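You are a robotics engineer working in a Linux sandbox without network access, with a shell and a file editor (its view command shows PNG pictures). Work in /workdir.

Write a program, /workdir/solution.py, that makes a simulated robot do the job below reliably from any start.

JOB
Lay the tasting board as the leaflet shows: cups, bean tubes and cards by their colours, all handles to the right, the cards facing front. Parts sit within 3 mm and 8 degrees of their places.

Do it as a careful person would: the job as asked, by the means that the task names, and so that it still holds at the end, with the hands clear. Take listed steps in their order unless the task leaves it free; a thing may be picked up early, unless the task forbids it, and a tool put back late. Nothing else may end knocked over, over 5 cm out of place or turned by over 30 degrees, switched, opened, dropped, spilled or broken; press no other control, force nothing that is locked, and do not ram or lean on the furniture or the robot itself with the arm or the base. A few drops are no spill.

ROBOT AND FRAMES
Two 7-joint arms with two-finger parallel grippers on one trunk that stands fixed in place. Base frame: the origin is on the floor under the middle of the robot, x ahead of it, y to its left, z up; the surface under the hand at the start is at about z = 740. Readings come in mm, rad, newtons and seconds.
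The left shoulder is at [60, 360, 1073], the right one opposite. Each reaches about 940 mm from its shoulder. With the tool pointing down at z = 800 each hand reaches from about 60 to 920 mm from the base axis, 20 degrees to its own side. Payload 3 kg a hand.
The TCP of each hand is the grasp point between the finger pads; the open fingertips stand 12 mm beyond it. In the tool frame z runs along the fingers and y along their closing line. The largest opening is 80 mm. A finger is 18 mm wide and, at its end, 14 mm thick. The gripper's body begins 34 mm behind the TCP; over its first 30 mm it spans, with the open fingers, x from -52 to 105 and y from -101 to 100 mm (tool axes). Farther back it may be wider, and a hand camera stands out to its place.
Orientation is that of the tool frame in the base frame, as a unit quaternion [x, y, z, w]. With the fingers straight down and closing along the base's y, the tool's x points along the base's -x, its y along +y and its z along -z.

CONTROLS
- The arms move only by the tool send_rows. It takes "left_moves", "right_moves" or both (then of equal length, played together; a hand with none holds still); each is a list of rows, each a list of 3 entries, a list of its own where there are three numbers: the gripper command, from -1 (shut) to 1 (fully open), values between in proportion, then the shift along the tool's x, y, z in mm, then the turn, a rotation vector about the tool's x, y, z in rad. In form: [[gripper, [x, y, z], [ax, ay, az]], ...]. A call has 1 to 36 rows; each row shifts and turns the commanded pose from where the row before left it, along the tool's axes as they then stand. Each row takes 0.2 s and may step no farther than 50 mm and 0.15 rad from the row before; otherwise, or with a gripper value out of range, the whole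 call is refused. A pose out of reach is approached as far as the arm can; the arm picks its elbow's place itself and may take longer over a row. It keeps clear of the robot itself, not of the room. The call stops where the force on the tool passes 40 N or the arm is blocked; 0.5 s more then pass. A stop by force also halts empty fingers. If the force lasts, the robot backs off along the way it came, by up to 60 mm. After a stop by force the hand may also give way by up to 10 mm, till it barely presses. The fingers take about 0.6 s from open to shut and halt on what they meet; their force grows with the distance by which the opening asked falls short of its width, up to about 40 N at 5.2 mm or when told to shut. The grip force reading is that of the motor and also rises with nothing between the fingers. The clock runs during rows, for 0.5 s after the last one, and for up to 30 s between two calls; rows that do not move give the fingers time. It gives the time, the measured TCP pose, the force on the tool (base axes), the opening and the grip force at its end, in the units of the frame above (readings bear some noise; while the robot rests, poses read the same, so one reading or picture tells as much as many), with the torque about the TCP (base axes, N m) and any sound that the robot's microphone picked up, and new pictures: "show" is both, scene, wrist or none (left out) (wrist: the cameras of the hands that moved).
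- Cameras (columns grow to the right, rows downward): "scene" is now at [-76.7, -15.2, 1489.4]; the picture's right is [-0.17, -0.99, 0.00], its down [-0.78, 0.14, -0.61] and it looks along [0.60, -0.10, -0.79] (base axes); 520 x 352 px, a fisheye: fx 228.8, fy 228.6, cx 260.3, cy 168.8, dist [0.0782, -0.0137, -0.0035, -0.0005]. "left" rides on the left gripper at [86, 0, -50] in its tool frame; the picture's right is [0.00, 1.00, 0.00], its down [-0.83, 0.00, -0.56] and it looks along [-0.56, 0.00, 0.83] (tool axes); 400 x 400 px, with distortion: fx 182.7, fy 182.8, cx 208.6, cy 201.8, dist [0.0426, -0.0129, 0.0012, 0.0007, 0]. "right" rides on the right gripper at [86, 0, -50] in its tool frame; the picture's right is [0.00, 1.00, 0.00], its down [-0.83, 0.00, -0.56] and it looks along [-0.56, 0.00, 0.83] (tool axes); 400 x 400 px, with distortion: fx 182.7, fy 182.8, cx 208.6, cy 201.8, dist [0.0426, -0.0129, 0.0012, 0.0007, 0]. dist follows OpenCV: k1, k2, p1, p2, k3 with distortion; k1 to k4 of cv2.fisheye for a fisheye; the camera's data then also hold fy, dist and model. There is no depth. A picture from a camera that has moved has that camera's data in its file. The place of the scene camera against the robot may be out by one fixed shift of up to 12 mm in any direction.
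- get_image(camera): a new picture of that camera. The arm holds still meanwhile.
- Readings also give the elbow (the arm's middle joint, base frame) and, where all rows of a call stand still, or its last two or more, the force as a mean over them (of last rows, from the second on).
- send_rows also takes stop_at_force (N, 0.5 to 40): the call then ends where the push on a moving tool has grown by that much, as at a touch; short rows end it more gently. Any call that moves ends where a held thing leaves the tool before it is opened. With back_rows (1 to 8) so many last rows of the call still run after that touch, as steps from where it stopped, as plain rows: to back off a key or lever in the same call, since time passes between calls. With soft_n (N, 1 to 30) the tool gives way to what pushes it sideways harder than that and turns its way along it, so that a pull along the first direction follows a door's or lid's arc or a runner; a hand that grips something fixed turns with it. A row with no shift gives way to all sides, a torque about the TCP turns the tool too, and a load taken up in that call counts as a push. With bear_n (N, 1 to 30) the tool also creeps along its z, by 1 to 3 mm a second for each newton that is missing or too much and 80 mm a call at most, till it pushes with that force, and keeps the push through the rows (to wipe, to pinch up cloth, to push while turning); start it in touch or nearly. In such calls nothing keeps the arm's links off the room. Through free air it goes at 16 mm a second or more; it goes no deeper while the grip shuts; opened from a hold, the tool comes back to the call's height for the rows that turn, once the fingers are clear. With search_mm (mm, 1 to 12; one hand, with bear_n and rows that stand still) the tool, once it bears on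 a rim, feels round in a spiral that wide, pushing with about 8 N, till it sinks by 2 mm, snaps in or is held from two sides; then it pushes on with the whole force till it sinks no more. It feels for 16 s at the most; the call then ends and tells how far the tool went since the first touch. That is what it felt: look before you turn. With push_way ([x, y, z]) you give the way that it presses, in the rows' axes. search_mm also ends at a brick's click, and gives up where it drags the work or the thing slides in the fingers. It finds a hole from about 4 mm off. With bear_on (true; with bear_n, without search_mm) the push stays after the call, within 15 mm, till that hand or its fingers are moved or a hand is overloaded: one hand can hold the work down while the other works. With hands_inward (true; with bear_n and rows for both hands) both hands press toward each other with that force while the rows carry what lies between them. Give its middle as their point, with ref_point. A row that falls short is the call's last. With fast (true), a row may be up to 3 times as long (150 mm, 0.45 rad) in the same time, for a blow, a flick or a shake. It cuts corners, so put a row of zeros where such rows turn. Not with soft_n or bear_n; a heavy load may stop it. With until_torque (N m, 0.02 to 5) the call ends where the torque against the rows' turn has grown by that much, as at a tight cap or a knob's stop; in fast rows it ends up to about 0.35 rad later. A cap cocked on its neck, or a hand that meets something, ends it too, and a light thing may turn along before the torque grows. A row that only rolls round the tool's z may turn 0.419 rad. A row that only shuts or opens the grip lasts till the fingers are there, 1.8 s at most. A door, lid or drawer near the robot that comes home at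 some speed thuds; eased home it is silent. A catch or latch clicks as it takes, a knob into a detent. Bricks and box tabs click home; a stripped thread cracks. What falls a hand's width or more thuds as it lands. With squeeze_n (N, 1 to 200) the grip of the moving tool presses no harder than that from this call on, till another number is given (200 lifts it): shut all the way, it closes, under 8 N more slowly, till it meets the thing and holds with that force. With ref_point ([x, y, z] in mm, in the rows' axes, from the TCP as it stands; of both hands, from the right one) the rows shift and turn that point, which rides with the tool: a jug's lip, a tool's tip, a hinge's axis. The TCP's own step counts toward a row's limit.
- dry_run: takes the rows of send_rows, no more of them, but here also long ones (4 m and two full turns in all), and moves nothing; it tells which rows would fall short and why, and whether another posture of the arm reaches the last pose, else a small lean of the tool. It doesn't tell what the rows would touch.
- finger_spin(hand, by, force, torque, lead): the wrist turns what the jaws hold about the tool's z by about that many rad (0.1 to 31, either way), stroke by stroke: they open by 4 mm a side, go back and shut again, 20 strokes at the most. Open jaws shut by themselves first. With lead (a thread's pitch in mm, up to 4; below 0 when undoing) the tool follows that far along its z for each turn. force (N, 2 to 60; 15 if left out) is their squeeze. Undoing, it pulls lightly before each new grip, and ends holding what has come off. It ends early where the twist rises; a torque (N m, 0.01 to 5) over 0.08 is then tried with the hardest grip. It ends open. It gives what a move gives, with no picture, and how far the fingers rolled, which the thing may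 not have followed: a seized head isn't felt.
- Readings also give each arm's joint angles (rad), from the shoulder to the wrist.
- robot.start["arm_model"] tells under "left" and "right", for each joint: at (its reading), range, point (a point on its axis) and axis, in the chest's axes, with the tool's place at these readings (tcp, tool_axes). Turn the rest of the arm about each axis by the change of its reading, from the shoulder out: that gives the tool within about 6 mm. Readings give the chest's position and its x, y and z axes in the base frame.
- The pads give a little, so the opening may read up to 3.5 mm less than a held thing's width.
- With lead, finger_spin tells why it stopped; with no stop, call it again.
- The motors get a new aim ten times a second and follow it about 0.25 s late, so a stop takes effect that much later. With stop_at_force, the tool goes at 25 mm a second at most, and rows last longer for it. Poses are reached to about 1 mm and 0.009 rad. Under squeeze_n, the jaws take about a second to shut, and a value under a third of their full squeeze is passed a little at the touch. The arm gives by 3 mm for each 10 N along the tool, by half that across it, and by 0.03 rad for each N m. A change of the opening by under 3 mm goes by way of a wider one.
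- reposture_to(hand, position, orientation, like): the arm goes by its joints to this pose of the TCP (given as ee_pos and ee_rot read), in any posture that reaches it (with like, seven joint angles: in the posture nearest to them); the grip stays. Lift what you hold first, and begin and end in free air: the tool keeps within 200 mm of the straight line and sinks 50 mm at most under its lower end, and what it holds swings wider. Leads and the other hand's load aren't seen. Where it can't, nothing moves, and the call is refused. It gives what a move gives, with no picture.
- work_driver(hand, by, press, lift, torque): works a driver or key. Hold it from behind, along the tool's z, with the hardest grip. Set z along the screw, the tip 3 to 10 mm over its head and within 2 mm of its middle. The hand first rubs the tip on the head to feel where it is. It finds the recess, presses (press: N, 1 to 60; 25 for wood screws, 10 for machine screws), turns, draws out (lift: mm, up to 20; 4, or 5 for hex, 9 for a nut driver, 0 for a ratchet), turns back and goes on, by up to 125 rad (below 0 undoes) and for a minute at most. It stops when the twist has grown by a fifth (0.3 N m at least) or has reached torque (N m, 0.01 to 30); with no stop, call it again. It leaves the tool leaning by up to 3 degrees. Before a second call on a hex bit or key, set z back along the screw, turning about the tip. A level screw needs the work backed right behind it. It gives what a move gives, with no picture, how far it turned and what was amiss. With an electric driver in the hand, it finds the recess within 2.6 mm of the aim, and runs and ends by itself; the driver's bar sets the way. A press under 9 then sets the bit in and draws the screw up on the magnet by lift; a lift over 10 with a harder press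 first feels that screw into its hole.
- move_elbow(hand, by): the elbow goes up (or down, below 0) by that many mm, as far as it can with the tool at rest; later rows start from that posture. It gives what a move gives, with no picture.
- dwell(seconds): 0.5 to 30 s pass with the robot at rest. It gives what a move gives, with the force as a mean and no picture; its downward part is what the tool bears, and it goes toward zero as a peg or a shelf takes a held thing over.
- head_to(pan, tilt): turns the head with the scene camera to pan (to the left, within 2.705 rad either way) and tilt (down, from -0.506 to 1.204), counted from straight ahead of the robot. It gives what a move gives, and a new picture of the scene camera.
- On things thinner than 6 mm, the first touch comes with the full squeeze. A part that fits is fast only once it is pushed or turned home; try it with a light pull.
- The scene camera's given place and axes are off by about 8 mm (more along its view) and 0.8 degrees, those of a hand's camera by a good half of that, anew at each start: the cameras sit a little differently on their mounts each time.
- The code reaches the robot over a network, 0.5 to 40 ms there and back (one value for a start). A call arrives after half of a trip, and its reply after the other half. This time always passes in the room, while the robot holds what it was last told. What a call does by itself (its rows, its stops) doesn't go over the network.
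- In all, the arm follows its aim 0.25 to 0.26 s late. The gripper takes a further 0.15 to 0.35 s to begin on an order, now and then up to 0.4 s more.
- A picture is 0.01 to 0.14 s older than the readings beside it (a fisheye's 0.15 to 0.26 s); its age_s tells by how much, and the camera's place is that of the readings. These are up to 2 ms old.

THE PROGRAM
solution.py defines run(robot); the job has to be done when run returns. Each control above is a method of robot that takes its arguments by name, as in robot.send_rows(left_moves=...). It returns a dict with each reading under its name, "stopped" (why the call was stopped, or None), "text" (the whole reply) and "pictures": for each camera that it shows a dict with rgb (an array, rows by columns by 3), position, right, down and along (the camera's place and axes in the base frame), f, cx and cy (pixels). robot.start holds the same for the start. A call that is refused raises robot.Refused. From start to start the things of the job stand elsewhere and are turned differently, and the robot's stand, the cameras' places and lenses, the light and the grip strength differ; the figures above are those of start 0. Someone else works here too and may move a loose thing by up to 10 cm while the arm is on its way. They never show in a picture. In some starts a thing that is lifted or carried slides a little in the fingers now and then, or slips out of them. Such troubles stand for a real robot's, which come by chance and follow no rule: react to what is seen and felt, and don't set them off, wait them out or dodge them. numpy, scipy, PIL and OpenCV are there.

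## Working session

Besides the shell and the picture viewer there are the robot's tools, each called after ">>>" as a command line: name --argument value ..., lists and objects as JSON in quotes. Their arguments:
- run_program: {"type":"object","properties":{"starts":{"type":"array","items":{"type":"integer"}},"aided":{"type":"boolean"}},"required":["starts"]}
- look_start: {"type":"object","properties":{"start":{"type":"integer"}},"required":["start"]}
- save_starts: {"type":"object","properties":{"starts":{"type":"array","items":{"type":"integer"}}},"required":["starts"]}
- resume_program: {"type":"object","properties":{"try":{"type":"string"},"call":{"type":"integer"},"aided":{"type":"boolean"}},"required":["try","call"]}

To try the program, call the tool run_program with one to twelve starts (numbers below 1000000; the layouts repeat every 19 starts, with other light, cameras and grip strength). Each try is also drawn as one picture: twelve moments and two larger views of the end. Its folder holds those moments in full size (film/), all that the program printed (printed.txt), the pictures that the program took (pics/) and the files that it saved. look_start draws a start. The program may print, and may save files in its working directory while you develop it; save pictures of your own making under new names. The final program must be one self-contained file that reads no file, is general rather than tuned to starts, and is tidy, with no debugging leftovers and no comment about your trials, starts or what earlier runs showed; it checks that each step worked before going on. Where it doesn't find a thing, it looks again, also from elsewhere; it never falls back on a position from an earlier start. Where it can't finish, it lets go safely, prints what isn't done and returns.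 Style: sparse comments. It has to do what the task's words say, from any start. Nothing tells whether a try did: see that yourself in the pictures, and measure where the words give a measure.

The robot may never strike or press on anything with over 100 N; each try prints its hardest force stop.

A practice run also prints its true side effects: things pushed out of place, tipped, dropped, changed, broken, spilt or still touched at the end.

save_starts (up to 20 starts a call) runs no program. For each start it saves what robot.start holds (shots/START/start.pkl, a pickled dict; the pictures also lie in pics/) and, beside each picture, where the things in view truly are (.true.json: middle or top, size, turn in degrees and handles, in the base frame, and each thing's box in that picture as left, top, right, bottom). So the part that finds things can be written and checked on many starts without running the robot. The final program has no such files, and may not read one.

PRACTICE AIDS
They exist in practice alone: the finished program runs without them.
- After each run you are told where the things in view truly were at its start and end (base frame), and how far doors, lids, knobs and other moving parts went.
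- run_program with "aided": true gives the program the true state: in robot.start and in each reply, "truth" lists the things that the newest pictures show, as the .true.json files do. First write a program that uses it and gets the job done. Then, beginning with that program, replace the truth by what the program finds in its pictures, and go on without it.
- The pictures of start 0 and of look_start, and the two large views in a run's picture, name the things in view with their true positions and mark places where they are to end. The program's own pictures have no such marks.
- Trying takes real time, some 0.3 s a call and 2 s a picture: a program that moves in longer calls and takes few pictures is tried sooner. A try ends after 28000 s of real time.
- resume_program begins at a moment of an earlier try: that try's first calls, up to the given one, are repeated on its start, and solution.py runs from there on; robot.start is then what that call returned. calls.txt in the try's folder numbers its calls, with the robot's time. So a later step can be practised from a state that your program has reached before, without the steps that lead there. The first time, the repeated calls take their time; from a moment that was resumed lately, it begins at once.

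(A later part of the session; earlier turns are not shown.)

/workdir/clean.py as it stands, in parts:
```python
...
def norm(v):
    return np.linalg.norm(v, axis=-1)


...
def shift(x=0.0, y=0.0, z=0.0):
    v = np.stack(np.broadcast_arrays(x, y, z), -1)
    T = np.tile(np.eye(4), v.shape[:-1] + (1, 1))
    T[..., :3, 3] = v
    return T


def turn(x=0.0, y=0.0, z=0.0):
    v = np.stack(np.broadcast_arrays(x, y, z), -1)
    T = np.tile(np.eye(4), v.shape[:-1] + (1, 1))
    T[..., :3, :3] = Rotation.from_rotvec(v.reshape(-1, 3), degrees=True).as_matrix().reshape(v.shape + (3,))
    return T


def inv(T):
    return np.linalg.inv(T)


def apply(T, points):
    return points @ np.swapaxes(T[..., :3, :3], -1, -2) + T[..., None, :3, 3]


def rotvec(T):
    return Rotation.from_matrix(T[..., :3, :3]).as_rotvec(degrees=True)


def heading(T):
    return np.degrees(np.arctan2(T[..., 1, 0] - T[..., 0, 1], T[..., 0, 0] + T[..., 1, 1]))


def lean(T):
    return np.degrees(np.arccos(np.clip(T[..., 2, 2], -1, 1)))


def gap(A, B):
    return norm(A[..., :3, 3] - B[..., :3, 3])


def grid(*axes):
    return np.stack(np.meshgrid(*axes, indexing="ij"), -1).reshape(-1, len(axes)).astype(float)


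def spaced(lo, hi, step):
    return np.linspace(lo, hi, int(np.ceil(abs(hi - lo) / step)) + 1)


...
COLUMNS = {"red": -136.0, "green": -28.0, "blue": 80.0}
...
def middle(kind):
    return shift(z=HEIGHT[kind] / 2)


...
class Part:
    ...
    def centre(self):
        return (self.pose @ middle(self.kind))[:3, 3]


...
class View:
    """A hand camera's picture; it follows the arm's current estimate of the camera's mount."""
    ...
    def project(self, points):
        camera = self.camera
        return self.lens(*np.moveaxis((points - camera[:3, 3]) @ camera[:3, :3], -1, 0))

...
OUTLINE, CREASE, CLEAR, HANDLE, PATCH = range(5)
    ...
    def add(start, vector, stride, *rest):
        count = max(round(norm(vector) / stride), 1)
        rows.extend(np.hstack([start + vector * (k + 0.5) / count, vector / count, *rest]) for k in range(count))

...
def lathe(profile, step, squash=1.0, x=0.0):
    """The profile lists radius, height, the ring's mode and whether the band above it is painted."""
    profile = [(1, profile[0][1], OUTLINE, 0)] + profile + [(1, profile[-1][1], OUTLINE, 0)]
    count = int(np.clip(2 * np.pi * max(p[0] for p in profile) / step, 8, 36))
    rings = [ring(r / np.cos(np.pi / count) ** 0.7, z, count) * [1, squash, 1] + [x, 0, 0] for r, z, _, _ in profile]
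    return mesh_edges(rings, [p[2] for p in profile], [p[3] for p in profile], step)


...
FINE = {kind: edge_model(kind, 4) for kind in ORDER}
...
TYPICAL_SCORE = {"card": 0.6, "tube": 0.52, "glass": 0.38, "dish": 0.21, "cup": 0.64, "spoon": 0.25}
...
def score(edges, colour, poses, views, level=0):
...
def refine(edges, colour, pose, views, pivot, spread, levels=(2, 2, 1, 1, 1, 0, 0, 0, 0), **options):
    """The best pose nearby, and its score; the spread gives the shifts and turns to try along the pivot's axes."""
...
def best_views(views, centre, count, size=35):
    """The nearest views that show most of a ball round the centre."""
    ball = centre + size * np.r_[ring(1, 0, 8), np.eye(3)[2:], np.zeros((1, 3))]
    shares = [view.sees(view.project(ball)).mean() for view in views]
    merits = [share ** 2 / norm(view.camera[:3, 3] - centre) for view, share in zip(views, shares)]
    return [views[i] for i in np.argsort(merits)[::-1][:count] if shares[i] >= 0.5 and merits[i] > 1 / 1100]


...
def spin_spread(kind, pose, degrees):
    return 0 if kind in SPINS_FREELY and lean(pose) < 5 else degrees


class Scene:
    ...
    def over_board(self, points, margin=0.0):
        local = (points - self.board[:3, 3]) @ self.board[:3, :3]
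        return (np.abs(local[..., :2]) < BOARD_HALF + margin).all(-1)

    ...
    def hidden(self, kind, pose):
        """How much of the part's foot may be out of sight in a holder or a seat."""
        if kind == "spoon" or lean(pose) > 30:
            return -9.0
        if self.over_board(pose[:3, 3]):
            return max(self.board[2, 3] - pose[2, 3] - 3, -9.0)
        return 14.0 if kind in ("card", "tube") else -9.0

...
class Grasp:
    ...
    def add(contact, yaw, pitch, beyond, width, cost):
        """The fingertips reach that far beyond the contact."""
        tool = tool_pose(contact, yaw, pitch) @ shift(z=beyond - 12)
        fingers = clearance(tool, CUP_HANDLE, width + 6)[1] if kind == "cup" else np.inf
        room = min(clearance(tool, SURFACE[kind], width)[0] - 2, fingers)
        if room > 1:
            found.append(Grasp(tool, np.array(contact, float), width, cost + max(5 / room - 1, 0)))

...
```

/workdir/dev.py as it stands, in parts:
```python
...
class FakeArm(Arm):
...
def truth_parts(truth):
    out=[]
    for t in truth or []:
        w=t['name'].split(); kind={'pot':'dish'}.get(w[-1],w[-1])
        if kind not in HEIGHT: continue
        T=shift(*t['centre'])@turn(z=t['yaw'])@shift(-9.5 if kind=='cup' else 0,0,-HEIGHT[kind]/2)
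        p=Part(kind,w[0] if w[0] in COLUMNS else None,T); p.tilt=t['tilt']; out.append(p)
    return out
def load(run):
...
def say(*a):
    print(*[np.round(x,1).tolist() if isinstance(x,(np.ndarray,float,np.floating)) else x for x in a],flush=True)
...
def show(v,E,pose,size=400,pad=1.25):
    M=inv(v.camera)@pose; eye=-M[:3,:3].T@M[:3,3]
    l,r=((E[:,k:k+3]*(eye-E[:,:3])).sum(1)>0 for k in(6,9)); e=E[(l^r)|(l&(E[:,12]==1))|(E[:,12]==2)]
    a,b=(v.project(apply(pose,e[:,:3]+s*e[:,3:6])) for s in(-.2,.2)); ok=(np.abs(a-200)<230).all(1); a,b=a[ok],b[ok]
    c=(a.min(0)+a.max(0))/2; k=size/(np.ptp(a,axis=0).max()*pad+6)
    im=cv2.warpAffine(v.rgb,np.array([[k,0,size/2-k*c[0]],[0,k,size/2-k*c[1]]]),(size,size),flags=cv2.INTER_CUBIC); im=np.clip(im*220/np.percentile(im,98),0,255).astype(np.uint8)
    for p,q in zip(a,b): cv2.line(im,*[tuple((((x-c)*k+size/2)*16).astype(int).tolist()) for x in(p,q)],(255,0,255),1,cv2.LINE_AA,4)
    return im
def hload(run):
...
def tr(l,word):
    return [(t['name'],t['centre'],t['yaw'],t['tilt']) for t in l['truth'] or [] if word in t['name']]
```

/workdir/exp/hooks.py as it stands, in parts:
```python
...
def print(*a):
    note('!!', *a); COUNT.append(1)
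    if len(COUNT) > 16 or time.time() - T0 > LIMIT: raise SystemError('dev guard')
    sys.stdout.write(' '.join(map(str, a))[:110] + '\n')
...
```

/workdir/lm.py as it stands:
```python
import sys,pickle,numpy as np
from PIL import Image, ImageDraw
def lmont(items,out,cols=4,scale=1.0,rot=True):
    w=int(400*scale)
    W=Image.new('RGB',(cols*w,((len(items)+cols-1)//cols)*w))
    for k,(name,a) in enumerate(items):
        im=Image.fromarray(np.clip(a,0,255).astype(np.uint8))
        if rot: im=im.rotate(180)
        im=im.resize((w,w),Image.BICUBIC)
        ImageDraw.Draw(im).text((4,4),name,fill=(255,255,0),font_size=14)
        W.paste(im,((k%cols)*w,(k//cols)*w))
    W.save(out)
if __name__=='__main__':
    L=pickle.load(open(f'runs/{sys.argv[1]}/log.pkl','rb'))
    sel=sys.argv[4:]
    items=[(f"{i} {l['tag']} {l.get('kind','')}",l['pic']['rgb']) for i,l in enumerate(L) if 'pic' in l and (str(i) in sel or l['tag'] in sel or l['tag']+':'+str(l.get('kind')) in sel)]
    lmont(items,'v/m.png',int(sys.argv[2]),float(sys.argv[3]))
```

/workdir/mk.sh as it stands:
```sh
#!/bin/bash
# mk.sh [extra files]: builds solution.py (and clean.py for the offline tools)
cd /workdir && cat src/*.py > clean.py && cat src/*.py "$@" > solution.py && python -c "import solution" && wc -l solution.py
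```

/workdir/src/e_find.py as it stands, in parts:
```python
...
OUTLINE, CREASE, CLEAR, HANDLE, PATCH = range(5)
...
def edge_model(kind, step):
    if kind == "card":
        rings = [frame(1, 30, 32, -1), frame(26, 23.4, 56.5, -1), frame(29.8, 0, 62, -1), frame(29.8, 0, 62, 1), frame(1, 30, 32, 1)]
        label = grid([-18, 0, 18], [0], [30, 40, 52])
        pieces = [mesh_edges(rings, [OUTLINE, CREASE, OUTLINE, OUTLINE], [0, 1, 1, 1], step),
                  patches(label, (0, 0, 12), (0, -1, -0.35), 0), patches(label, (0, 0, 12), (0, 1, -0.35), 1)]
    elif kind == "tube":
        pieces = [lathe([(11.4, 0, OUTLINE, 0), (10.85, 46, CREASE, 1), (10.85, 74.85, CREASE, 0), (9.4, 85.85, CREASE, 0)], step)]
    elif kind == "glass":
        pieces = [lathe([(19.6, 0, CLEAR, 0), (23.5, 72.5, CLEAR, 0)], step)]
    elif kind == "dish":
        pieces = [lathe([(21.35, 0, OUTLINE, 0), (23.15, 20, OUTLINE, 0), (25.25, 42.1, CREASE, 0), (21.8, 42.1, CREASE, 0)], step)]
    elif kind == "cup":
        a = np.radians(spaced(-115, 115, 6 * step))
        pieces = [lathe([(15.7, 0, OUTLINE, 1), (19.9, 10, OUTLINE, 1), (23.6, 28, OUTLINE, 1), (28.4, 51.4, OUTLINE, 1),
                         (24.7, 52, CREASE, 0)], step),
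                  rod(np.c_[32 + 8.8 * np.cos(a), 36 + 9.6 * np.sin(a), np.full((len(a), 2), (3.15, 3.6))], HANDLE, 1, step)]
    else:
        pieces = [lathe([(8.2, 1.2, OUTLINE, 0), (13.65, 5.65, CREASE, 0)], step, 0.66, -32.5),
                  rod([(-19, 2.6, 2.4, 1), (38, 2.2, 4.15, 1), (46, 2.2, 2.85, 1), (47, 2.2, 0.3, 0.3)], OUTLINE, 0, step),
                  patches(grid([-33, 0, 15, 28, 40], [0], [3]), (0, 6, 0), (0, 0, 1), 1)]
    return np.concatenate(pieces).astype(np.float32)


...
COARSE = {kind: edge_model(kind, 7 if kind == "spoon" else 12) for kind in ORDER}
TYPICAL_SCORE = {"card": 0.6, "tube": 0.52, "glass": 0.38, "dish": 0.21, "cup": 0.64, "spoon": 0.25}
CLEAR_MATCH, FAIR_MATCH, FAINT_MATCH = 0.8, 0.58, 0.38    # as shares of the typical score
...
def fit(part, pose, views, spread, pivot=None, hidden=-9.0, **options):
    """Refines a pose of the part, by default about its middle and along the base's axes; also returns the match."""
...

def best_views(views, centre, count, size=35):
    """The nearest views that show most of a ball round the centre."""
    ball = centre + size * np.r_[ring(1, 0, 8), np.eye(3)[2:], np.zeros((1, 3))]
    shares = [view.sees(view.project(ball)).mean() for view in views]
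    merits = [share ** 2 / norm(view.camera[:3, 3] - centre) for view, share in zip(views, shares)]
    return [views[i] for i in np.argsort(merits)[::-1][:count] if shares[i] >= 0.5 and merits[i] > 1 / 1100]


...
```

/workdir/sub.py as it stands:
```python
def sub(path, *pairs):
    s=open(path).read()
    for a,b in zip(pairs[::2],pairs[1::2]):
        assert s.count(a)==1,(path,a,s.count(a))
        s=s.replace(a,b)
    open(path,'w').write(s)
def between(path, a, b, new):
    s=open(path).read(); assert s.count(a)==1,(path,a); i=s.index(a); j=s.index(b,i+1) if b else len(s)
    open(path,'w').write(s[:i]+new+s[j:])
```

```bash
cd /workdir && export OMP_NUM_THREADS=1; cat > t_q.py <<'E'
from dev import *
L,arms,sc=hload('017_start15')
items=[]
for i in (50,51,52,60,61,64,65,66,67,68,69,70):
    l=L[i]; T=l['tool']@l['held'] if l['load'] else None
    say(i,l['tag'],tr(l,'green origin' if i<62 else 'blue origin'),*(((T@middle('card'))[:3,3],rotvec(inv(sc.board)@T)) if l['load'] else ()),l['board'][:2,3],tr(l,'board'))
    if i in(50,64,69,70):
        v=l['view']; im=v.rgb.copy().astype(np.uint8); im=cv2.resize(im,None,fx=2,fy=2,interpolation=cv2.INTER_CUBIC)
        for c in COLUMNS:
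            for p in v.project(apply(l['board'],grid(COLUMNS[c]+spaced(-30,30,6),[82],[0]))): cv2.circle(im,tuple(((p*2+.5)*16).astype(int).tolist()),12,(255,0,255),-1,cv2.LINE_AA,4)
        items.append((str(i),im[200:600,200:600]))
lmont(items,'v/m.png',4,1.0)
E
python t_q.py
```

```text
50 put [('green origin card', [548.0, -130.0, 807.0], 99.0, 0)] [547.1, -130.7, 806.4] [-0.0, -0.1, -0.3] [623.5, -89.9] [('tasting board', [623.0, -90.0, 752.0], 99.0, 0), ('tasting fittings board', [614.0, -427.0, 750.0], -90.0, 0)]
51 put [('green origin card', [549.0, -130.0, 808.0], 99.0, 0)] [548.3, -130.6, 807.5] [0.1, 0.3, 0.1] [623.5, -89.9] [('tasting board', [623.0, -90.0, 752.0], 99.0, 0), ('tasting fittings board', [614.0, -427.0, 750.0], -90.0, 0)]
52 carry [('green origin card', [549.0, -130.0, 781.0], 99.0, 6)] [623.5, -89.9] [('tasting board', [623.0, -90.0, 752.0], 99.0, 0), ('tasting fittings board', [614.0, -427.0, 750.0], -90.0, 0)]
60 put [('green origin card', [547.0, -130.0, 805.0], 100.0, 1)] [547.3, -130.3, 805.5] [0.3, 0.1, 0.1] [623.5, -89.9] [('tasting board', [623.0, -90.0, 752.0], 99.0, 0), ('tasting fittings board', [614.0, -427.0, 750.0], -90.0, 0)]
61 carry [('green origin card', [546.0, -131.0, 781.0], 100.0, 0)] [623.5, -89.9] [('tasting board', [623.0, -90.0, 752.0], 99.0, 0), ('tasting fittings board', [614.0, -427.0, 750.0], -90.0, 0)]
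64 put [('blue origin card', [530.0, -24.0, 807.0], 100.0, 0)] [529.3, -24.6, 806.7] [-0.2, -0.5, 0.3] [623.5, -89.9] [('tasting board', [623.0, -90.0, 752.0], 99.0, 0), ('tasting parts board', [598.0, 268.0, 744.0], -93.0, 0)]
65 put [('blue origin card', [530.0, -23.0, 807.0], 100.0, 0)] [529.3, -23.2, 806.4] [0.1, -0.0, 0.1] [623.5, -89.9] [('tasting board', [623.0, -90.0, 752.0], 99.0, 0), ('tasting parts board', [598.0, 268.0, 744.0], -93.0, 0)]
66 put [('blue origin card', [530.0, -25.0, 807.0], 99.0, 0)] [529.5, -24.7, 806.3] [0.1, -0.2, -0.4] [623.5, -89.9] [('tasting board', [623.0, -90.0, 752.0], 99.0, 0), ('tasting parts board', [598.0, 268.0, 744.0], -93.0, 0)]
67 put [('blue origin card', [531.0, -23.0, 806.0], 100.0, 0)] [530.4, -22.7, 805.8] [-0.0, -0.1, 0.1] [623.5, -89.9] [('tasting board', [623.0, -90.0, 752.0], 99.0, 0), ('tasting parts board', [598.0, 268.0, 744.0], -93.0, 0)]
68 put [('blue origin card', [529.0, -25.0, 806.0], 100.0, 0)] [528.3, -24.6, 806.1] [0.1, -0.1, 0.1] [623.5, -89.9] [('tasting board', [623.0, -90.0, 752.0], 99.0, 0), ('tasting parts board', [598.0, 268.0, 744.0], -93.0, 0)]
69 put [('blue origin card', [529.0, -23.0, 807.0], 100.0, 0)] [528.4, -23.0, 806.6] [0.1, -0.1, 0.1] [623.5, -89.9] [('tasting board', [623.0, -90.0, 752.0], 99.0, 0), ('tasting parts board', [598.0, 268.0, 744.0], -93.0, 0)]
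70 carry [('blue origin card', [529.0, -23.0, 781.0], 99.0, 0)] [623.5, -89.9] [('tasting board', [623.0, -90.0, 752.0], 99.0, 0), ('tasting parts board', [598.0, 268.0, 744.0], -93.0, 0)]
```

View /workdir/v/m.png

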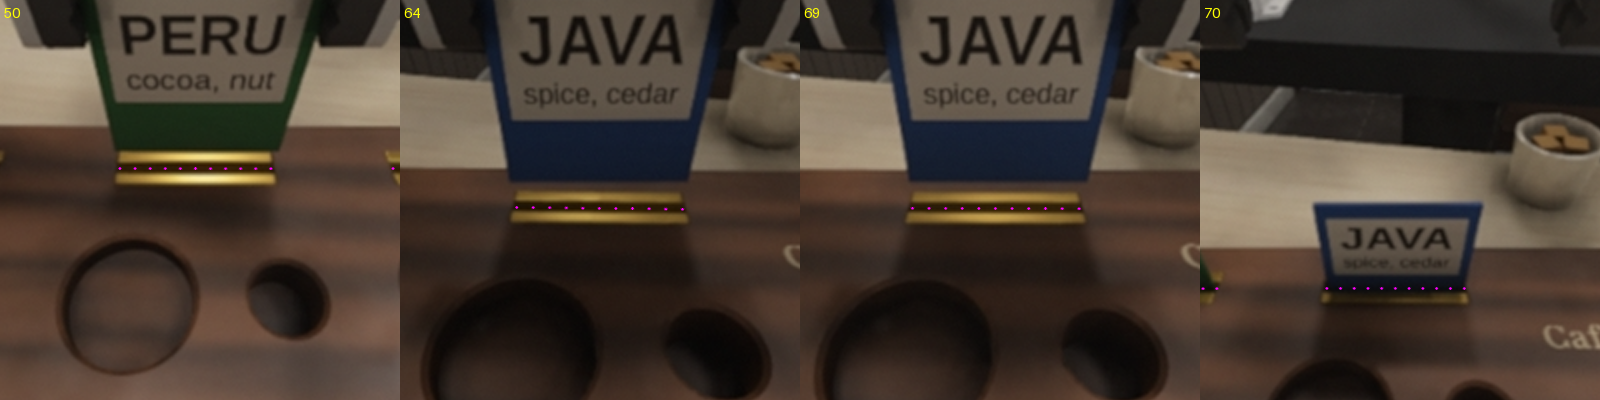

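```bash
cd /workdir && export OMP_NUM_THREADS=1; cat > t_c.py <<'E'
# collects close views with the truth of the part that they are about
from dev import *
out=[]
for run in sys.argv[1:]:
    L,arms,sc=hload(run); last=None
    for i,l in enumerate(L):
        if l['tag'] not in('take','put','carry'): continue
        v=l['view']; tool=l['tool']
        if l['tag']=='put': kind,col=l['load']; pred=tool@l['held']
        else:
            c=[p for p in l['parts'] if p[2] is not None]
            kind,col,pred=min(c,key=lambda p:norm((p[2]@middle(p[0]))[:2,3]-tool[:2,3])-(25 if p[0]=='spoon' else 0))
        me=Part(kind,col,pred); t=[q for q in truth_parts(l['truth']) if q.kind==kind and q.colour==col and norm(q.centre()-me.centre())<25]
        stage={'put':'load','carry':'after'}.get(l['tag']) or ('near' if last==('take',i-1) else 'above'); last=(l['tag'],i)
        out.append(dict(run=run,i=i,stage=stage,kind=kind,col=col,pred=pred,true=t[0].pose if t else None,tilt=t[0].tilt if t else None,pic=l['pic'],tool=tool,width=l['width'],hand=l['hand'],mount=v.arm.mount,white=v.arm.white,board=l['board']))
        del l['view']
pickle.dump(out,open('close.pkl','wb')); print(len(out))
E
python t_c.py 017_start0 017_start3 017_start6 017_start15; cat >> dev.py <<'E'
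def close(path='close.pkl'):
    C=pickle.load(open(path,'rb'))
    class Lz(dict):
        def __missing__(c,k):
            a=FakeArm(c['hand']); a.mount=c['mount']; a.white=c['white']; a.l=c; return View(c['pic'],a)
    return [Lz(c) for c in C]
E
cat > t_q.py <<'E'
from dev import *
C=close(); R={}
for c in C:
    if c['true'] is None or c['tilt']>2: continue
    v=c['view']; p=Part(c['kind'],c['col']); sc=Scene(); sc.board=c['board']; E=FINE[p.kind]; E=E[E[:,2]>(sc.hidden(p.kind,c['true']) if c['stage']!='load' else -9)]
    R.setdefault((p.kind,c['stage'],int(180-lean(c['tool'])>7)),[]).append([score(E,p.paint,c['pred'][None],[v],k)[0]/TYPICAL_SCORE[p.kind] for k in range(3)]+((c['pred']-c['true'])@middle(p.kind))[:3,3].tolist())
for k,r in sorted(R.items()):
    r=np.array(r); say(*k,len(r),'min',(r[:,:3].min(0)*100).astype(int),'med',(np.median(r[:,:3],0)*100).astype(int),'err',np.median(r[:,3:],0),np.abs(r[:,3:]).max(0))
E
python t_q.py
```

```text
317
card above 0 6 min [125, 128, 128] med [137, 136, 132] err [0.1, 0.4, -0.5] [0.9, 1.1, 0.6]
card above 1 6 min [121, 128, 129] med [135, 138, 135] err [-0.5, 0.3, -0.2] [1.1, 1.2, 0.6]
card after 0 6 min [73, 92, 105] med [107, 116, 121] err [0.2, -0.1, -0.5] [0.9, 1.5, 0.6]
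card after 1 6 min [69, 94, 112] med [95, 111, 121] err [-0.1, -0.2, -0.5] [0.9, 1.0, 0.6]
card load 0 12 min [41, 64, 90] med [85, 109, 124] err [-0.5, -0.3, -0.5] [1.6, 0.7, 0.9]
card load 1 12 min [-14, -22, -28] med [108, 127, 135] err [-0.6, 0.2, -0.2] [2.9, 0.7, 5.6]
card near 0 6 min [134, 146, 143] med [140, 150, 148] err [0.1, 0.4, -0.5] [0.8, 1.1, 0.6]
card near 1 6 min [57, 78, 99] med [147, 154, 149] err [-0.5, 0.2, -0.2] [1.3, 1.1, 0.6]
cup above 0 7 min [62, 78, 85] med [88, 96, 95] err [0.2, -1.0, -0.5] [1.5, 1.7, 0.6]
cup above 1 20 min [74, 86, 95] med [93, 103, 106] err [0.3, -0.2, -0.4] [1.1, 2.3, 0.6]
cup after 0 7 min [68, 79, 88] med [90, 96, 100] err [0.2, -0.4, -0.5] [1.3, 1.7, 0.6]
cup after 1 4 min [63, 76, 88] med [75, 84, 91] err [-0.2, -0.3, -0.5] [0.7, 1.5, 0.6]
cup load 0 7 min [21, 33, 44] med [39, 60, 78] err [0.0, -0.7, -0.6] [1.0, 1.4, 1.0]
cup load 1 13 min [22, 28, 35] med [58, 70, 81] err [-4.8, 1.6, 1.6] [5.9, 3.7, 2.3]
cup near 0 7 min [46, 58, 69] med [59, 77, 87] err [0.4, -1.0, -0.5] [1.4, 1.4, 0.6]
cup near 1 20 min [-7, 0, 20] med [8, 16, 40] err [0.3, 0.1, -0.4] [1.3, 2.2, 0.6]
dish above 0 11 min [25, 23, 21] med [34, 31, 37] err [0.0, 0.6, -0.4] [0.9, 0.7, 0.5]
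dish above 1 10 min [47, 38, 48] med [60, 51, 56] err [-1.5, -0.4, -0.6] [1.8, 0.8, 0.6]
dish after 0 1 min [129, 110, 97] med [129, 110, 97] err [1.2, 0.0, -0.5] [1.2, 0.0, 0.5]
dish load 0 2 min [164, 160, 148] med [186, 174, 155] err [0.8, -0.3, -0.2] [1.1, 0.3, 0.4]
dish near 0 9 min [-45, -58, -64] med [-33, -43, -45] err [-2.9, -0.5, -0.4] [3.7, 2.6, 0.5]
dish near 1 10 min [-83, -76, -61] med [-68, -51, -15] err [-1.9, -0.2, -0.6] [2.1, 0.5, 0.6]
glass above 0 16 min [21, 26, 42] med [39, 50, 71] err [0.2, 1.0, -0.2] [1.0, 1.6, 0.6]
glass above 1 1 min [54, 63, 76] med [54, 63, 76] err [0.7, -0.4, -0.5] [0.7, 0.4, 0.5]
glass after 0 10 min [27, 44, 59] med [69, 72, 77] err [-0.4, 0.1, -0.4] [0.9, 2.1, 0.6]
glass after 1 2 min [38, 53, 59] med [46, 61, 70] err [-0.6, -1.3, -0.5] [0.9, 1.9, 0.6]
glass load 0 11 min [10, 36, 61] med [70, 75, 78] err [-0.7, 0.3, -0.9] [1.8, 2.0, 1.3]
glass load 1 2 min [18, 28, 41] med [37, 51, 62] err [0.5, -0.3, -0.2] [0.9, 1.1, 1.1]
glass near 0 10 min [1, 16, 30] med [56, 64, 68] err [-0.3, -0.1, -0.4] [1.1, 2.3, 0.6]
glass near 1 1 min [41, 32, 32] med [41, 32, 32] err [0.4, 0.2, -0.5] [0.4, 0.2, 0.5]
spoon above 0 6 min [60, 47, 23] med [71, 68, 51] err [0.3, -0.1, -0.7] [0.8, 0.7, 2.3]
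spoon after 0 4 min [32, 38, 43] med [47, 57, 61] err [-0.7, 1.6, -0.2] [1.2, 3.3, 1.2]
spoon after 1 1 min [-21, -24, -31] med [-21, -24, -31] err [0.4, -10.6, -1.2] [0.4, 10.6, 1.2]
spoon load 0 1 min [40, 49, 49] med [40, 49, 49] err [-0.7, 0.7, -0.6] [0.7, 0.7, 0.6]
spoon near 0 6 min [57, 72, 78] med [70, 107, 119] err [0.6, 0.1, -0.7] [1.0, 0.8, 2.3]
tube above 0 9 min [67, 82, 93] med [84, 91, 99] err [0.3, -0.1, -0.5] [1.4, 1.0, 0.6]
tube after 0 9 min [39, 52, 68] med [60, 73, 86] err [-0.6, 0.1, -0.5] [1.9, 1.9, 0.6]
tube load 0 9 min [36, 41, 42] med [41, 44, 47] err [-0.0, -0.1, -0.5] [2.0, 1.3, 1.2]
tube near 0 9 min [63, 75, 87] med [80, 88, 95] err [0.4, 0.1, -0.5] [1.2, 0.9, 0.6]
```

```bash
cd /workdir && export OMP_NUM_THREADS=1; cat > t_q.py <<'E'
from dev import *
C=close(); items=[]; seen=set()
for c in C:
    key=(c['run'],c['kind'],c['col'],c['stage'],180-lean(c['tool'])>7)
    if c['kind']=='cup' and c['stage']=='near' and key[-1] and key not in seen:
        seen.add(key); items.append((f"{c['run']} {c['i']}",show(c['view'],FINE['cup'],c['pred'],size=520,pad=1.1)))
for c in C:
    key=(c['run'],c['kind'],c['stage'])
    if c['kind']=='glass' and c['stage']=='above' and c['run'][-1]=='3' and c['i']==58: items.append((f"{c['run']} {c['i']}",show(c['view'],FINE['glass'],c['pred'],size=520,pad=1.2)))
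lmont(items[:5]+items[-1:],'v/m.png',3,1.3)
E
python t_q.py
```

```text
(no output)
```

View /workdir/v/m.png

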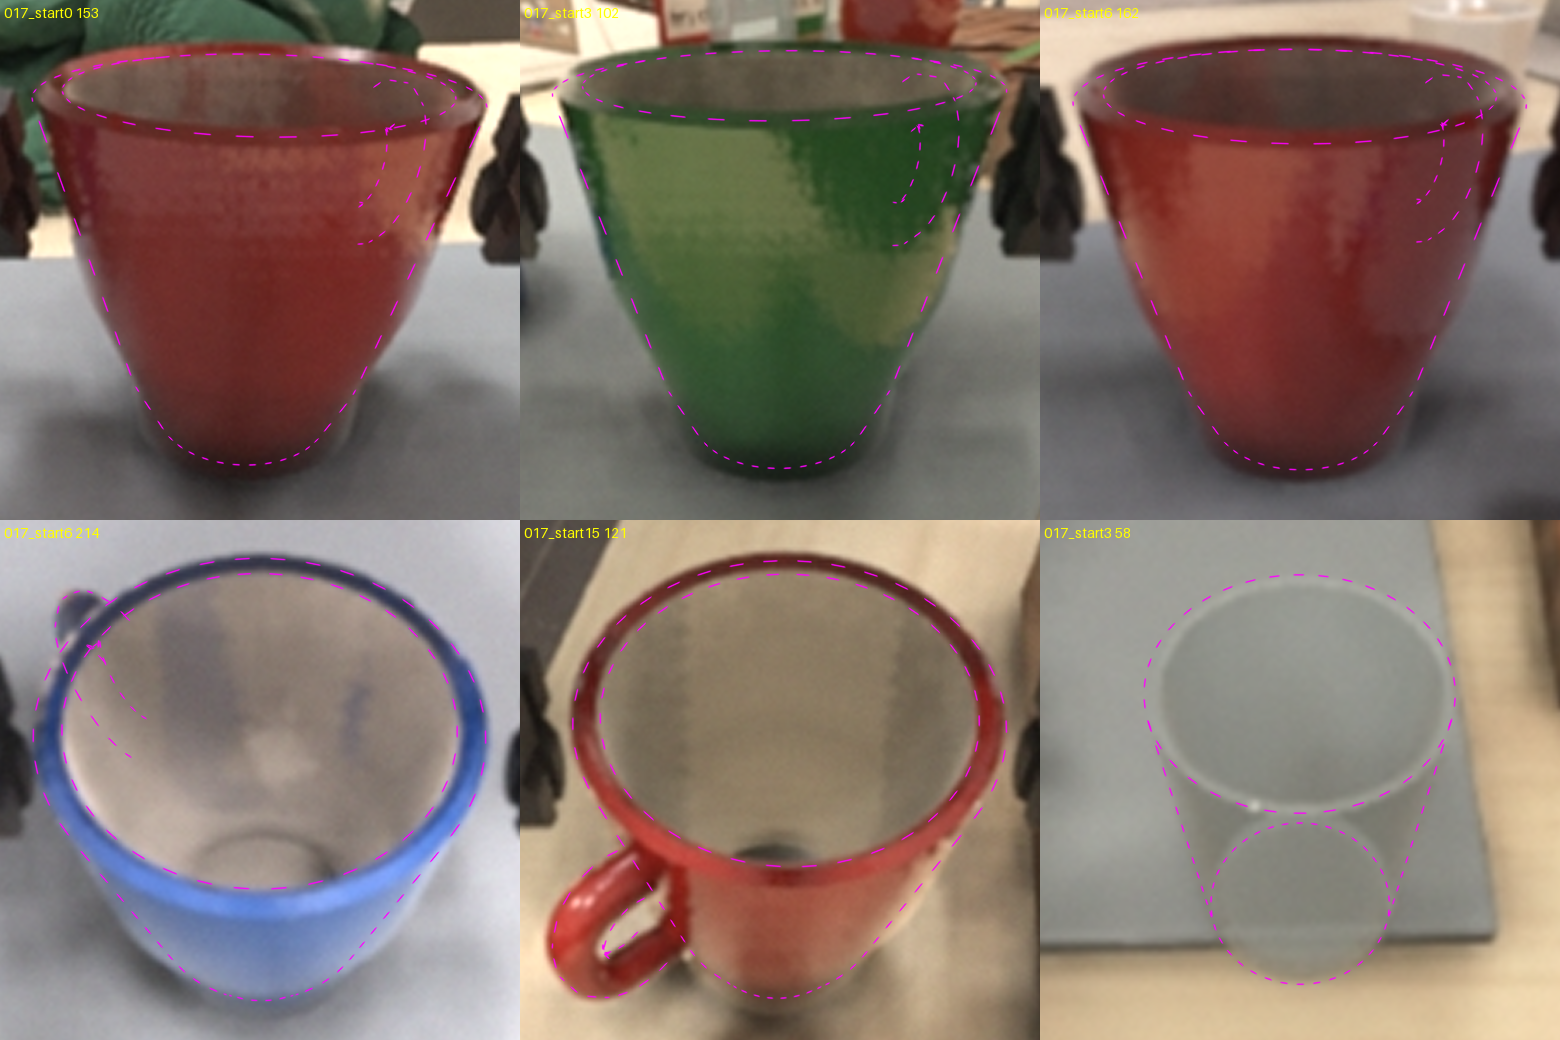

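```bash
cd /workdir && export OMP_NUM_THREADS=1; cat > t_inst.py <<'E'
# instances of round parts: pose with far, above and near views
from dev import *
out=[]
for run in sys.argv[1:]:
    L,arms,sc=hload(run); imap=[i for i,l in enumerate(L) if l['tag']=='map'][0]
    surv=[l for l in L[:imap] if 'pic' in l]; sv=[l['view'] for l in surv]; seen=[]
    for i,l in enumerate(L):
        if l['tag']!='take' or L[i-1]['tag']=='take': continue
        kind,col,pred=min([p for p in l['parts'] if p[2] is not None],key=lambda p:norm((p[2]@middle(p[0]))[:2,3]-l['tool'][:2,3]))
        if kind not in('cup','glass','dish') or lean(pred)>5 or sc.over_board(pred[:3,3]): continue
        if any(gap(pred,T)<9 for T in seen) or (kind=='cup' and pred[2,3]<745): continue
        near=[m for j,m in enumerate(L[i:i+40],i) if m['tag']=='take' and L[j-1]['tag']=='take' and norm(m['tool'][:2,3]-pred[:2,3])<12][:1]
        seen.append(pred); far=[surv[sv.index(v)] for v in best_views(sv,pred[:3,3]+(0,0,25),3)]
        pack=lambda m:dict(pic=m['pic'],tool=m['tool'],width=m['width'],hand=m['hand'],mount=arms[m['hand']].mount,white=arms[m['hand']].white)
        out.append(dict(run=run,kind=kind,col=col,pose=pred,views=[pack(m) for m in far+[l]+near]))
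    del L,sv,surv
pickle.dump(out,open('inst.pkl','wb')); print([(o['kind'],len(o['views'])) for o in out])
E
python t_inst.py 017_start0 017_start3 017_start6 017_start15
cat > t_o.py <<'E'
from dev import *
kind=sys.argv[1]
I=[o for o in pickle.load(open('inst.pkl','rb')) if o['kind']==kind]
for o in I:
    vs=[]
    for c in o['views']:
        a=FakeArm(c['hand']); a.mount=c['mount']; a.white=c['white']; a.l=c; vs.append(View(c['pic'],a))
    o['views']=vs; o['pose']=shift(z=0.3)@o['pose']
handle=FINE['cup'][FINE['cup'][:,12]==HANDLE]
def model(p):
    if kind=='cup': return np.r_[lathe([(p[0],0,0,1),(p[1],7,0,1),(p[2],20,0,1),(p[3],34,0,1),(p[4],p[5],0,1),(p[6],p[7],0,1),(p[8],p[9],CREASE,0)],4),handle].astype(np.float32)
    if kind=='dish': return lathe([(p[0],0,0,0),(p[1],20,0,0),(p[2],p[3],0,0),(p[4],p[5],0,0),(p[6],p[7],CREASE,0)],4).astype(np.float32)
    if kind=='glass': return lathe([(p[0],p[1],CLEAR,0),(p[2],p[3],CLEAR,0),(p[4],p[5],CLEAR,0)],4).astype(np.float32)
p=np.array({'cup':[17.5,19,23.5,26,28.2,50.8,27,52.8,24.7,51.5],'dish':[21.35,23.15,25.25,41,24,42.8,21.8,41.5],'glass':[19.6,0,23.5,72.5,21.5,71.5]}[kind],float)
def table(E):
    return np.array([[[score(E,o['col'],o['pose'][None],vs,k)[0] for k in(0,1)] for vs in(o['views'][:3],o['views'][3:4],o['views'][-1:])] for o in I])
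def repose(E):
    for o in I: o['pose']=refine(E,o['col'],o['pose'],o['views'],shift(*o['pose'][:3,3]),(.6,.6,0,0,0,0),(1,1,0),count=60)[0]
keep=[o['pose'] for o in I]; repose(FINE[kind]); t=table(FINE[kind]); say('old',(t.mean(0)*100).astype(int),(t.min(0)*100).astype(int))
for o,T in zip(I,keep): o['pose']=T
for d in(0.8,0.8,0.5,0.5,0.25):
    repose(model(p)); best=table(model(p)).mean()
    for k in range(len(p)):
        for s in(-d,d):
            q=p.copy(); q[k]+=s; v=table(model(q)).mean()
            if v>best: best,p=v,q; break
t=table(model(p)); say(kind,np.round(p,2).tolist(),(t.mean(0)*100).astype(int),(t.min(0)*100).astype(int))
say(np.array([(o['pose']-T)[:2,3] for o,T in zip(I,keep)]))
E
(python t_o.py cup > o1.txt 2>&1 &  (python t_o.py dish; python t_o.py glass) > o2.txt 2>&1; wait); cat o1.txt o2.txt
```

```text
[('glass', 5), ('glass', 5), ('glass', 5), ('dish', 5), ('cup', 5), ('cup', 5), ('cup', 5), ('glass', 5), ('glass', 5), ('glass', 5), ('dish', 5), ('cup', 5), ('cup', 5), ('glass', 5), ('glass', 5), ('dish', 5), ('cup', 5), ('cup', 5), ('cup', 5), ('glass', 5), ('glass', 5), ('glass', 5), ('dish', 5), ('cup', 5), ('cup', 5), ('cup', 5)]
old [[68, 70], [59, 63], [32, 41]] [[59, 64], [53, 59], [-3, 3]]
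cup [15.65, 18.5, 22.7, 25.2, 28.2, 51.35, 26.7, 52.8, 24.45, 52.0] [[68, 70], [61, 64], [44, 52]] [[56, 62], [55, 59], [33, 40]]
[[0.4, 0.0], [0.0, -0.2], [0.7, -0.2], [-0.1, -0.2], [-0.4, 0.4], [-0.0, 0.4], [0.4, 0.3], [0.2, 0.0], [-0.5, -0.2], [-0.2, -0.4], [-0.5, -0.3]]
old [[17, 17], [14, 10], [25, 22]] [[15, 13], [9, 6], [4, 8]]
dish [21.6, 22.9, 25.0, 41.0, 23.5, 43.05, 21.55, 41.5] [[24, 25], [12, 14], [40, 35]] [[18, 19], [9, 12], [37, 32]]
[[0.0, -0.2], [0.1, 0.0], [0.3, 0.7], [0.2, -0.7]]
old [[27, 29], [27, 27], [26, 27]] [[21, 20], [5, 10], [13, 17]]
glass [19.6, 0.0, 23.75, 72.25, 21.25, 72.3] [[30, 29], [29, 27], [28, 27]] [[27, 25], [18, 18], [11, 8]]
[[-0.4, 0.4], [-0.5, -0.1], [-0.6, 0.1], [-0.4, -0.2], [-0.5, -0.3], [-0.5, -0.3], [-0.1, 0.0], [0.5, 0.3], [-0.5, 0.4], [0.1, -0.4], [-0.2, -0.5]]
```

```bash
cd /workdir && export OMP_NUM_THREADS=1; grep -h "board fit 1 " runs/017_*/trace.txt | awk '{printf "%s:%s%s ", $4,$5,$6}'; echo; python - <<'E'
from sub import *
sub('src/e_find.py',
'''lathe([(19.6, 0, CLEAR, 0), (23.5, 72.5, CLEAR, 0)], step)''','''lathe([(19.6, 0, CLEAR, 0), (23.7, 72.3, CLEAR, 0), (21.3, 72.3, CLEAR, 0)], step)''',
'''[lathe([(21.35, 0, OUTLINE, 0), (23.15, 20, OUTLINE, 0), (25.25, 42.1, CREASE, 0), (21.8, 42.1, CREASE, 0)], step)]''',
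'''[lathe([(21.5, 0, OUTLINE, 0), (23, 20, OUTLINE, 0), (25, 41.2, OUTLINE, 0), (23.5, 43.2, OUTLINE, 0),
                         (21.6, 41.7, CREASE, 0)], step)]''',
'''[lathe([(15.7, 0, OUTLINE, 1), (19.9, 10, OUTLINE, 1), (23.6, 28, OUTLINE, 1), (28.4, 51.4, OUTLINE, 1),
                         (24.7, 52, CREASE, 0)], step),''',
'''[lathe([(15.7, 0, OUTLINE, 1), (18.5, 7, OUTLINE, 1), (22.7, 20, OUTLINE, 1), (25.2, 34, OUTLINE, 1),
                         (28.2, 51.5, OUTLINE, 1), (26.7, 53, OUTLINE, 1), (24.5, 52.2, CREASE, 0)], step),''',
'"dish": 0.21,','"dish": 0.26,',
'''def best_views(''','''def fit_load(part, held, view, downs):
    """The pose in the tool frame of a held part, which may have slid along one of the ways and swung between the pads."""
    pads = view.tool @ shift(z=3)
    pose, match = fit(part, view.tool @ held, [view], (0.7, 0.5, 0.5, 0, 1, 0), pads, levels=(1, 1, 0, 0), prior=0.02)
    slides = (spaced(0, 3 if part.kind == "spoon" else 24, 1.5)[:, None, None] * downs).reshape(-1, 3)
    tries = pads @ (shift(*slides.T)[:, None] @ turn(y=spaced(-24, 24, 2))).reshape(-1, 4, 4) @ shift(z=-3) @ held
    best = tries[score(FINE[part.kind], part.paint, tries, [view], 2).argmax()]
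    slid, better = fit(part, best, [view], (0.8, 0.5, 1, 0, 1.5, 0), pads, levels=(2, 1, 1, 0, 0), prior=0.015)
    if better > max(match + 0.15, FAINT_MATCH):
        return inv(view.tool) @ slid
    return inv(view.tool) @ pose if match > CLEAR_MATCH else held


def best_views(''')
E
./mk.sh exp/hooks.py; cat > t_l2.py <<'E'
from dev import *
C=close(); R={}; t=time.time()
for c in C:
    if c['true'] is None: continue
    v=c['view']; p=Part(c['kind'],c['col']); sc=Scene(); sc.board=c['board']; mid=lambda T:(T@middle(p.kind))[:3,3]
    tc=mid(c['true'])-(0,0,.4); key=c['run'][9:]+':'+str(c['i'])
    if c['stage']=='load':
        held=fit_load(p,inv(c['tool'])@c['pred'],v,-c['tool'][2:3,:3]); T=c['tool']@held; m=0
        if norm(mid(T)-tc)>2.2 or gap(T,c['pred'])>2: say(key,p.kind,'load: pred',mid(c['pred'])-tc,lean(c['pred']),'new',mid(T)-tc,lean(T),'tilt',c['tilt'])
    else:
        T,m=fit(p,c['pred'],[v],(3,3,0,0,0,spin_spread(p.kind,c['pred'],2)),hidden=sc.hidden(p.kind,c['pred']),prior=.02)
        if norm(mid(T)-tc)>2.2 and not(p.kind=='dish' and c['i']>100): say(key,p.kind,c['stage'],int(m*100),'pred',mid(c['pred'])-tc,'new',mid(T)-tc,'tilt',c['tilt'])
    R.setdefault((p.kind,c['stage']),[]).append([m,norm(mid(c['pred'])-tc),norm(mid(T)-tc)])
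for k,r in sorted(R.items()):
    r=np.array(r); say(*k,len(r),'m',int(r[:,0].min()*100),int(np.median(r[:,0])*100),'err',np.round(np.median(r[:,1:],0),2).tolist())
say(time.time()-t)
E
python t_l2.py
```

```text
87:[-0.2,-0.2] 74:[-0.2,-0.2] 74:[0.1,0.0] 68:[-0.5,-0.2] 69:[-0.3,0.0] 65:[-0.2,0.2] 65:[-0.2,-0.0] 65:[-0.2,0.0] 57:[-0.2,0.2] 57:[-0.5,-0.1] 61:[-0.0,-0.1] 61:[-0.0,-0.5] 64:[0.1,0.0] 83:[0.3,0.2] 59:[0.3,0.3] 87:[0.4,-0.3] 75:[-0.3,-0.0] 60:[0.0,0.1] 69:[-0.6,-0.1] 75:[0.4,0.3] 64:[0.3,0.2] 78:[0.5,0.5] 77:[0.6,0.6] 60:[0.5,-0.0] 82:[0.0,-0.1] 89:[-0.5,-0.4] 60:[0.5,0.6] 47:[0.2,0.2] 65:[-0.0,-0.4] 70:[0.1,0.3] 67:[-0.3,0.3] 86:[-0.7,0.1] 83:[-0.6,0.2] 77:[-0.8,0.2] 59:[-0.8,0.4] 62:[-0.8,0.2] 64:[-0.6,0.1] 53:[0.0,0.7] 87:[0.5,0.5] 65:[-0.6,-0.4] 74:[0.4,-0.4] 71:[0.1,-0.3] 75:[-0.1,-0.2] 70:[-0.2,0.2] 75:[0.4,-0.3] 56:[0.5,-0.3] 70:[0.1,-0.1] 64:[-0.1,-0.4] 56:[-0.3,0.2] 56:[0.0,-1.0] 48:[0.4,0.5] 59:[0.3,1.2] 59:[-0.3,-0.1] 30:[-0.8,0.2] 
1636 solution.py
0:54 card load: pred [-0.7, 0.2, 0.2] 0.0 new [1.1, 1.0, 0.7] 5.4 tilt 5
0:186 spoon load: pred [0.1, 2.6, 0.4] 6.0 new [0.1, 2.6, 0.4] 6.0 tilt 6
0:187 spoon after 142 pred [-1.1, 3.3, -0.8] new [-0.0, 2.5, -0.8] tilt 2
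0:191 spoon after 7 pred [0.4, -10.6, -0.8] new [0.3, -7.6, -0.8] tilt 2
6:41 card load: pred [0.3, -0.4, 6.0] 0.3 new [0.7, -1.2, -1.1] 1.3 tilt 0
6:47 card after 109 pred [0.5, 0.5, -0.2] new [-2.5, -0.9, -0.2] tilt 4
6:53 card above 110 pred [-2.5, -1.0, -0.2] new [-2.4, -1.0, -0.2] tilt 4
6:54 card near 100 pred [-2.4, -1.0, -0.2] new [-2.1, -0.9, -0.2] tilt 4
6:55 card load: pred [-1.3, -0.6, -1.1] 0.0 new [0.4, -0.7, -0.9] 4.6 tilt 5
6:56 card load: pred [-1.9, -0.5, -1.0] 0.1 new [-0.1, -0.5, -0.8] 4.7 tilt 5
6:59 card near 88 pred [-1.3, -1.0, 0.9] new [-2.5, -1.1, 0.9] tilt 0
6:60 card load: pred [-2.9, 0.7, 0.9] 0.1 new [-1.2, -0.4, 0.0] 2.9 tilt 2
6:72 tube load: pred [-2.0, -0.9, -0.1] 0.3 new [-2.0, -0.9, -0.1] 0.3 tilt 0
6:85 glass load: pred [1.8, -2.0, -0.6] 0.2 new [1.8, -2.0, -0.6] 0.2 tilt 0
6:193 cup load: pred [-5.3, 3.5, 2.4] 0.1 new [-4.8, 2.7, 1.6] 0.9 tilt 1
6:194 cup load: pred [-4.9, 3.3, 2.7] 0.0 new [-4.9, 3.3, 2.7] 0.0 tilt 1
6:195 cup load: pred [-5.7, 3.5, 2.0] 0.0 new [-5.7, 3.5, 2.0] 0.0 tilt 0
6:196 cup load: pred [-5.3, 3.2, 2.2] 0.0 new [-5.3, 3.2, 2.2] 0.0 tilt 0
6:197 cup load: pred [-5.0, 3.0, 2.7] 0.0 new [-4.4, 2.3, 1.8] 1.2 tilt 0
6:198 cup load: pred [-4.8, 3.7, 2.7] 0.0 new [-4.8, 3.7, 2.7] 0.0 tilt 0
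6:199 cup load: pred [-5.9, 1.6, 2.4] 0.1 new [-4.6, 1.3, 1.2] 1.1 tilt 0
6:216 cup after 86 pred [-0.7, -1.5, -0.2] new [-1.0, -2.1, -0.2] tilt 0
15:52 card after 74 pred [-2.1, -0.5, -0.1] new [2.4, -0.1, -0.1] tilt 6
15:150 spoon above 149 pred [-0.5, -0.7, 2.7] new [-0.2, -0.8, 2.7] tilt 0
15:151 spoon near 116 pred [-0.2, -0.8, 2.7] new [0.1, -1.8, 2.7] tilt 0
card above 15 m 96 138 err [1.02, 0.82]
card after 15 m 74 124 err [0.95, 1.09]
card load 27 m 0 0 err [0.84, 0.9]
card near 15 m 88 151 err [0.82, 0.86]
cup above 27 m 91 101 err [0.7, 1.16]
cup after 11 m 70 94 err [0.53, 0.83]
cup load 20 m 0 0 err [1.36, 1.23]
cup near 27 m 54 67 err [1.21, 1.4]
dish above 21 m 55 60 err [1.14, 1.62]
dish after 1 m 86 86 err [1.2, 1.0]
dish load 2 m 0 0 err [0.89, 1.11]
dish near 19 m 117 150 err [2.01, 0.57]
glass above 18 m 57 76 err [1.47, 1.23]
glass after 12 m 74 88 err [0.88, 1.01]
glass load 13 m 0 0 err [1.15, 1.07]
glass near 12 m 30 84 err [0.79, 1.11]
spoon above 6 m 64 97 err [0.75, 0.96]
spoon after 5 m 7 117 err [2.14, 0.92]
spoon load 5 m 0 0 err [1.41, 1.04]
spoon near 6 m 86 127 err [1.01, 1.48]
tube above 9 m 68 87 err [0.93, 0.95]
tube after 9 m 60 81 err [1.25, 0.99]
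tube load 9 m 0 0 err [0.98, 0.98]
tube near 9 m 76 82 err [0.95, 0.97]
25.1
```

```bash
cd /workdir && export OMP_NUM_THREADS=1; cat > t_q.py <<'E'
from dev import *
C=close(); items=[]
for c in C:
    if c['kind']!='spoon': continue
    v=c['view']; p=Part('spoon'); mid=lambda T:(T@middle(p.kind))[:3,3]
    T,m=fit(p,c['pred'],[v],(3,3,0,0,0,2),prior=.02)
    say(c['run'][9:],c['i'],c['stage'],int(m*100),'pred',mid(c['pred']),heading(c['pred']),'fit',mid(T),'true',None if c['true'] is None else (mid(c['true']).round(),c['tilt'],round(heading(c['true']))),'tool',c['tool'][:3,3])
    if c['i'] in(184,185,187,132,133,135,150,151): items.append((str(c['i']),show(v,FINE['spoon'],c['pred'],pad=1.4)))
lmont(items,'v/m.png',4,1.0)
E
python t_q.py | sed 's/array//g'
```

```text
0 184 above 64 pred [477.4, -453.4, 758.3] 1.2 fit [477.3, -453.3, 758.3] true (([ 477., -454.,  759.]), 0, 0) tool [515.3, -452.4, 863.0]
0 185 near 86 pred [477.3, -453.3, 758.3] 0.5 fit [475.1, -453.5, 758.3] true (([ 477., -454.,  759.]), 0, 0) tool [514.1, -452.7, 768.3]
0 186 load 43 pred [500.1, 83.6, 789.0] -89.0 fit [499.0, 82.9, 789.0] true (([500.,  81., 789.]), 6, -88) tool [499.8, 44.5, 798.9]
0 187 after 142 pred [502.9, 83.3, 763.8] -89.2 fit [504.0, 82.5, 763.8] true (([504.,  80., 765.]), 2, -88) tool [503.3, 42.0, 846.2]
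0 188 above 70 pred [595.1, -453.4, 758.3] 1.3 fit [595.3, -453.3, 758.3] true (([ 595., -454.,  759.]), 0, 0) tool [627.2, -452.9, 862.6]
0 189 near 115 pred [595.3, -453.3, 758.3] 0.8 fit [594.4, -453.4, 758.3] true (([ 596., -454.,  759.]), 0, 0) tool [627.8, -452.9, 768.5]
0 190 load 41 pred [501.7, -24.4, 781.2] -88.6 fit [502.2, -22.9, 781.2] true (([502., -26., 782.]), 6, -88) tool [501.4, -57.8, 791.2]
0 191 after 7 pred [504.4, -24.6, 763.8] -89.2 fit [504.3, -21.6, 763.8] true (([504., -14., 765.]), 2, -89) tool [502.9, -44.9, 849.5]
15 132 above 106 pred [732.8, -500.7, 758.3] 0.5 fit [732.9, -500.1, 758.3] true (([ 732., -500.,  759.]), 0, 0) tool [769.1, -501.0, 862.3]
15 133 near 142 pred [732.9, -500.1, 758.3] 0.5 fit [732.9, -500.0, 758.3] true (([ 732., -500.,  759.]), 0, 0) tool [771.0, -500.1, 768.5]
15 134 load 107 pred [729.3, -210.3, 796.4] 98.9 fit [730.0, -210.8, 796.4] true (([ 730., -211.,  797.]), 0, 99) tool [723.4, -172.7, 806.5]
15 135 after 115 pred [730.8, -210.5, 763.8] 99.1 fit [731.7, -211.4, 763.8] true (([ 731., -212.,  764.]), 0, 100) tool [724.3, -173.9, 847.0]
15 136 above 116 pred [614.2, -501.0, 758.3] 0.9 fit [614.8, -500.7, 758.3] true (([ 614., -501.,  759.]), 0, 0) tool [649.5, -499.6, 862.9]
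15 137 near 138 pred [614.8, -500.7, 758.3] 0.5 fit [615.1, -500.6, 758.3] true (([ 614., -501.,  759.]), 0, 0) tool [651.8, -499.9, 768.3]
15 138 load 141 pred [712.7, -103.7, 780.0] 99.2 fit [713.7, -104.5, 780.0] true (([ 713., -105.,  780.]), 6, 99) tool [707.8, -67.2, 790.0]
15 139 after 130 pred [713.8, -103.9, 763.8] 99.1 fit [713.1, -104.9, 763.8] true (([ 713., -105.,  764.]), 0, 100) tool [709.1, -67.0, 847.2]
15 140 above 88 pred [496.6, -501.1, 758.3] 0.8 fit [497.0, -501.1, 758.3] true (([ 496., -501.,  759.]), 0, 0) tool [529.6, -500.6, 865.7]
15 141 near 146 pred [497.0, -501.1, 758.3] 0.7 fit [496.9, -501.0, 758.3] true (([ 496., -501.,  759.]), 0, 0) tool [528.0, -501.2, 768.4]
15 142 load 129 pred [695.6, 3.2, 799.1] 99.0 fit [696.2, 2.2, 799.1] true (([696.,   2., 800.]), 6, 99) tool [691.7, 34.1, 809.0]
15 143 after 117 pred [696.8, 2.8, 763.8] 99.1 fit [697.5, 0.5, 763.8] true (([698.,   1., 764.]), 0, 100) tool [693.7, 32.8, 849.2]
15 150 above 149 pred [697.5, 0.3, 766.3] 99.8 fit [697.8, 0.2, 766.3] true (([698.,   1., 764.]), 0, 100) tool [690.5, 37.2, 862.8]
15 151 near 116 pred [697.8, 0.2, 766.3] 99.8 fit [698.1, -0.8, 766.3] true (([698.,   1., 764.]), 0, 100) tool [692.0, 36.9, 776.5]
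```

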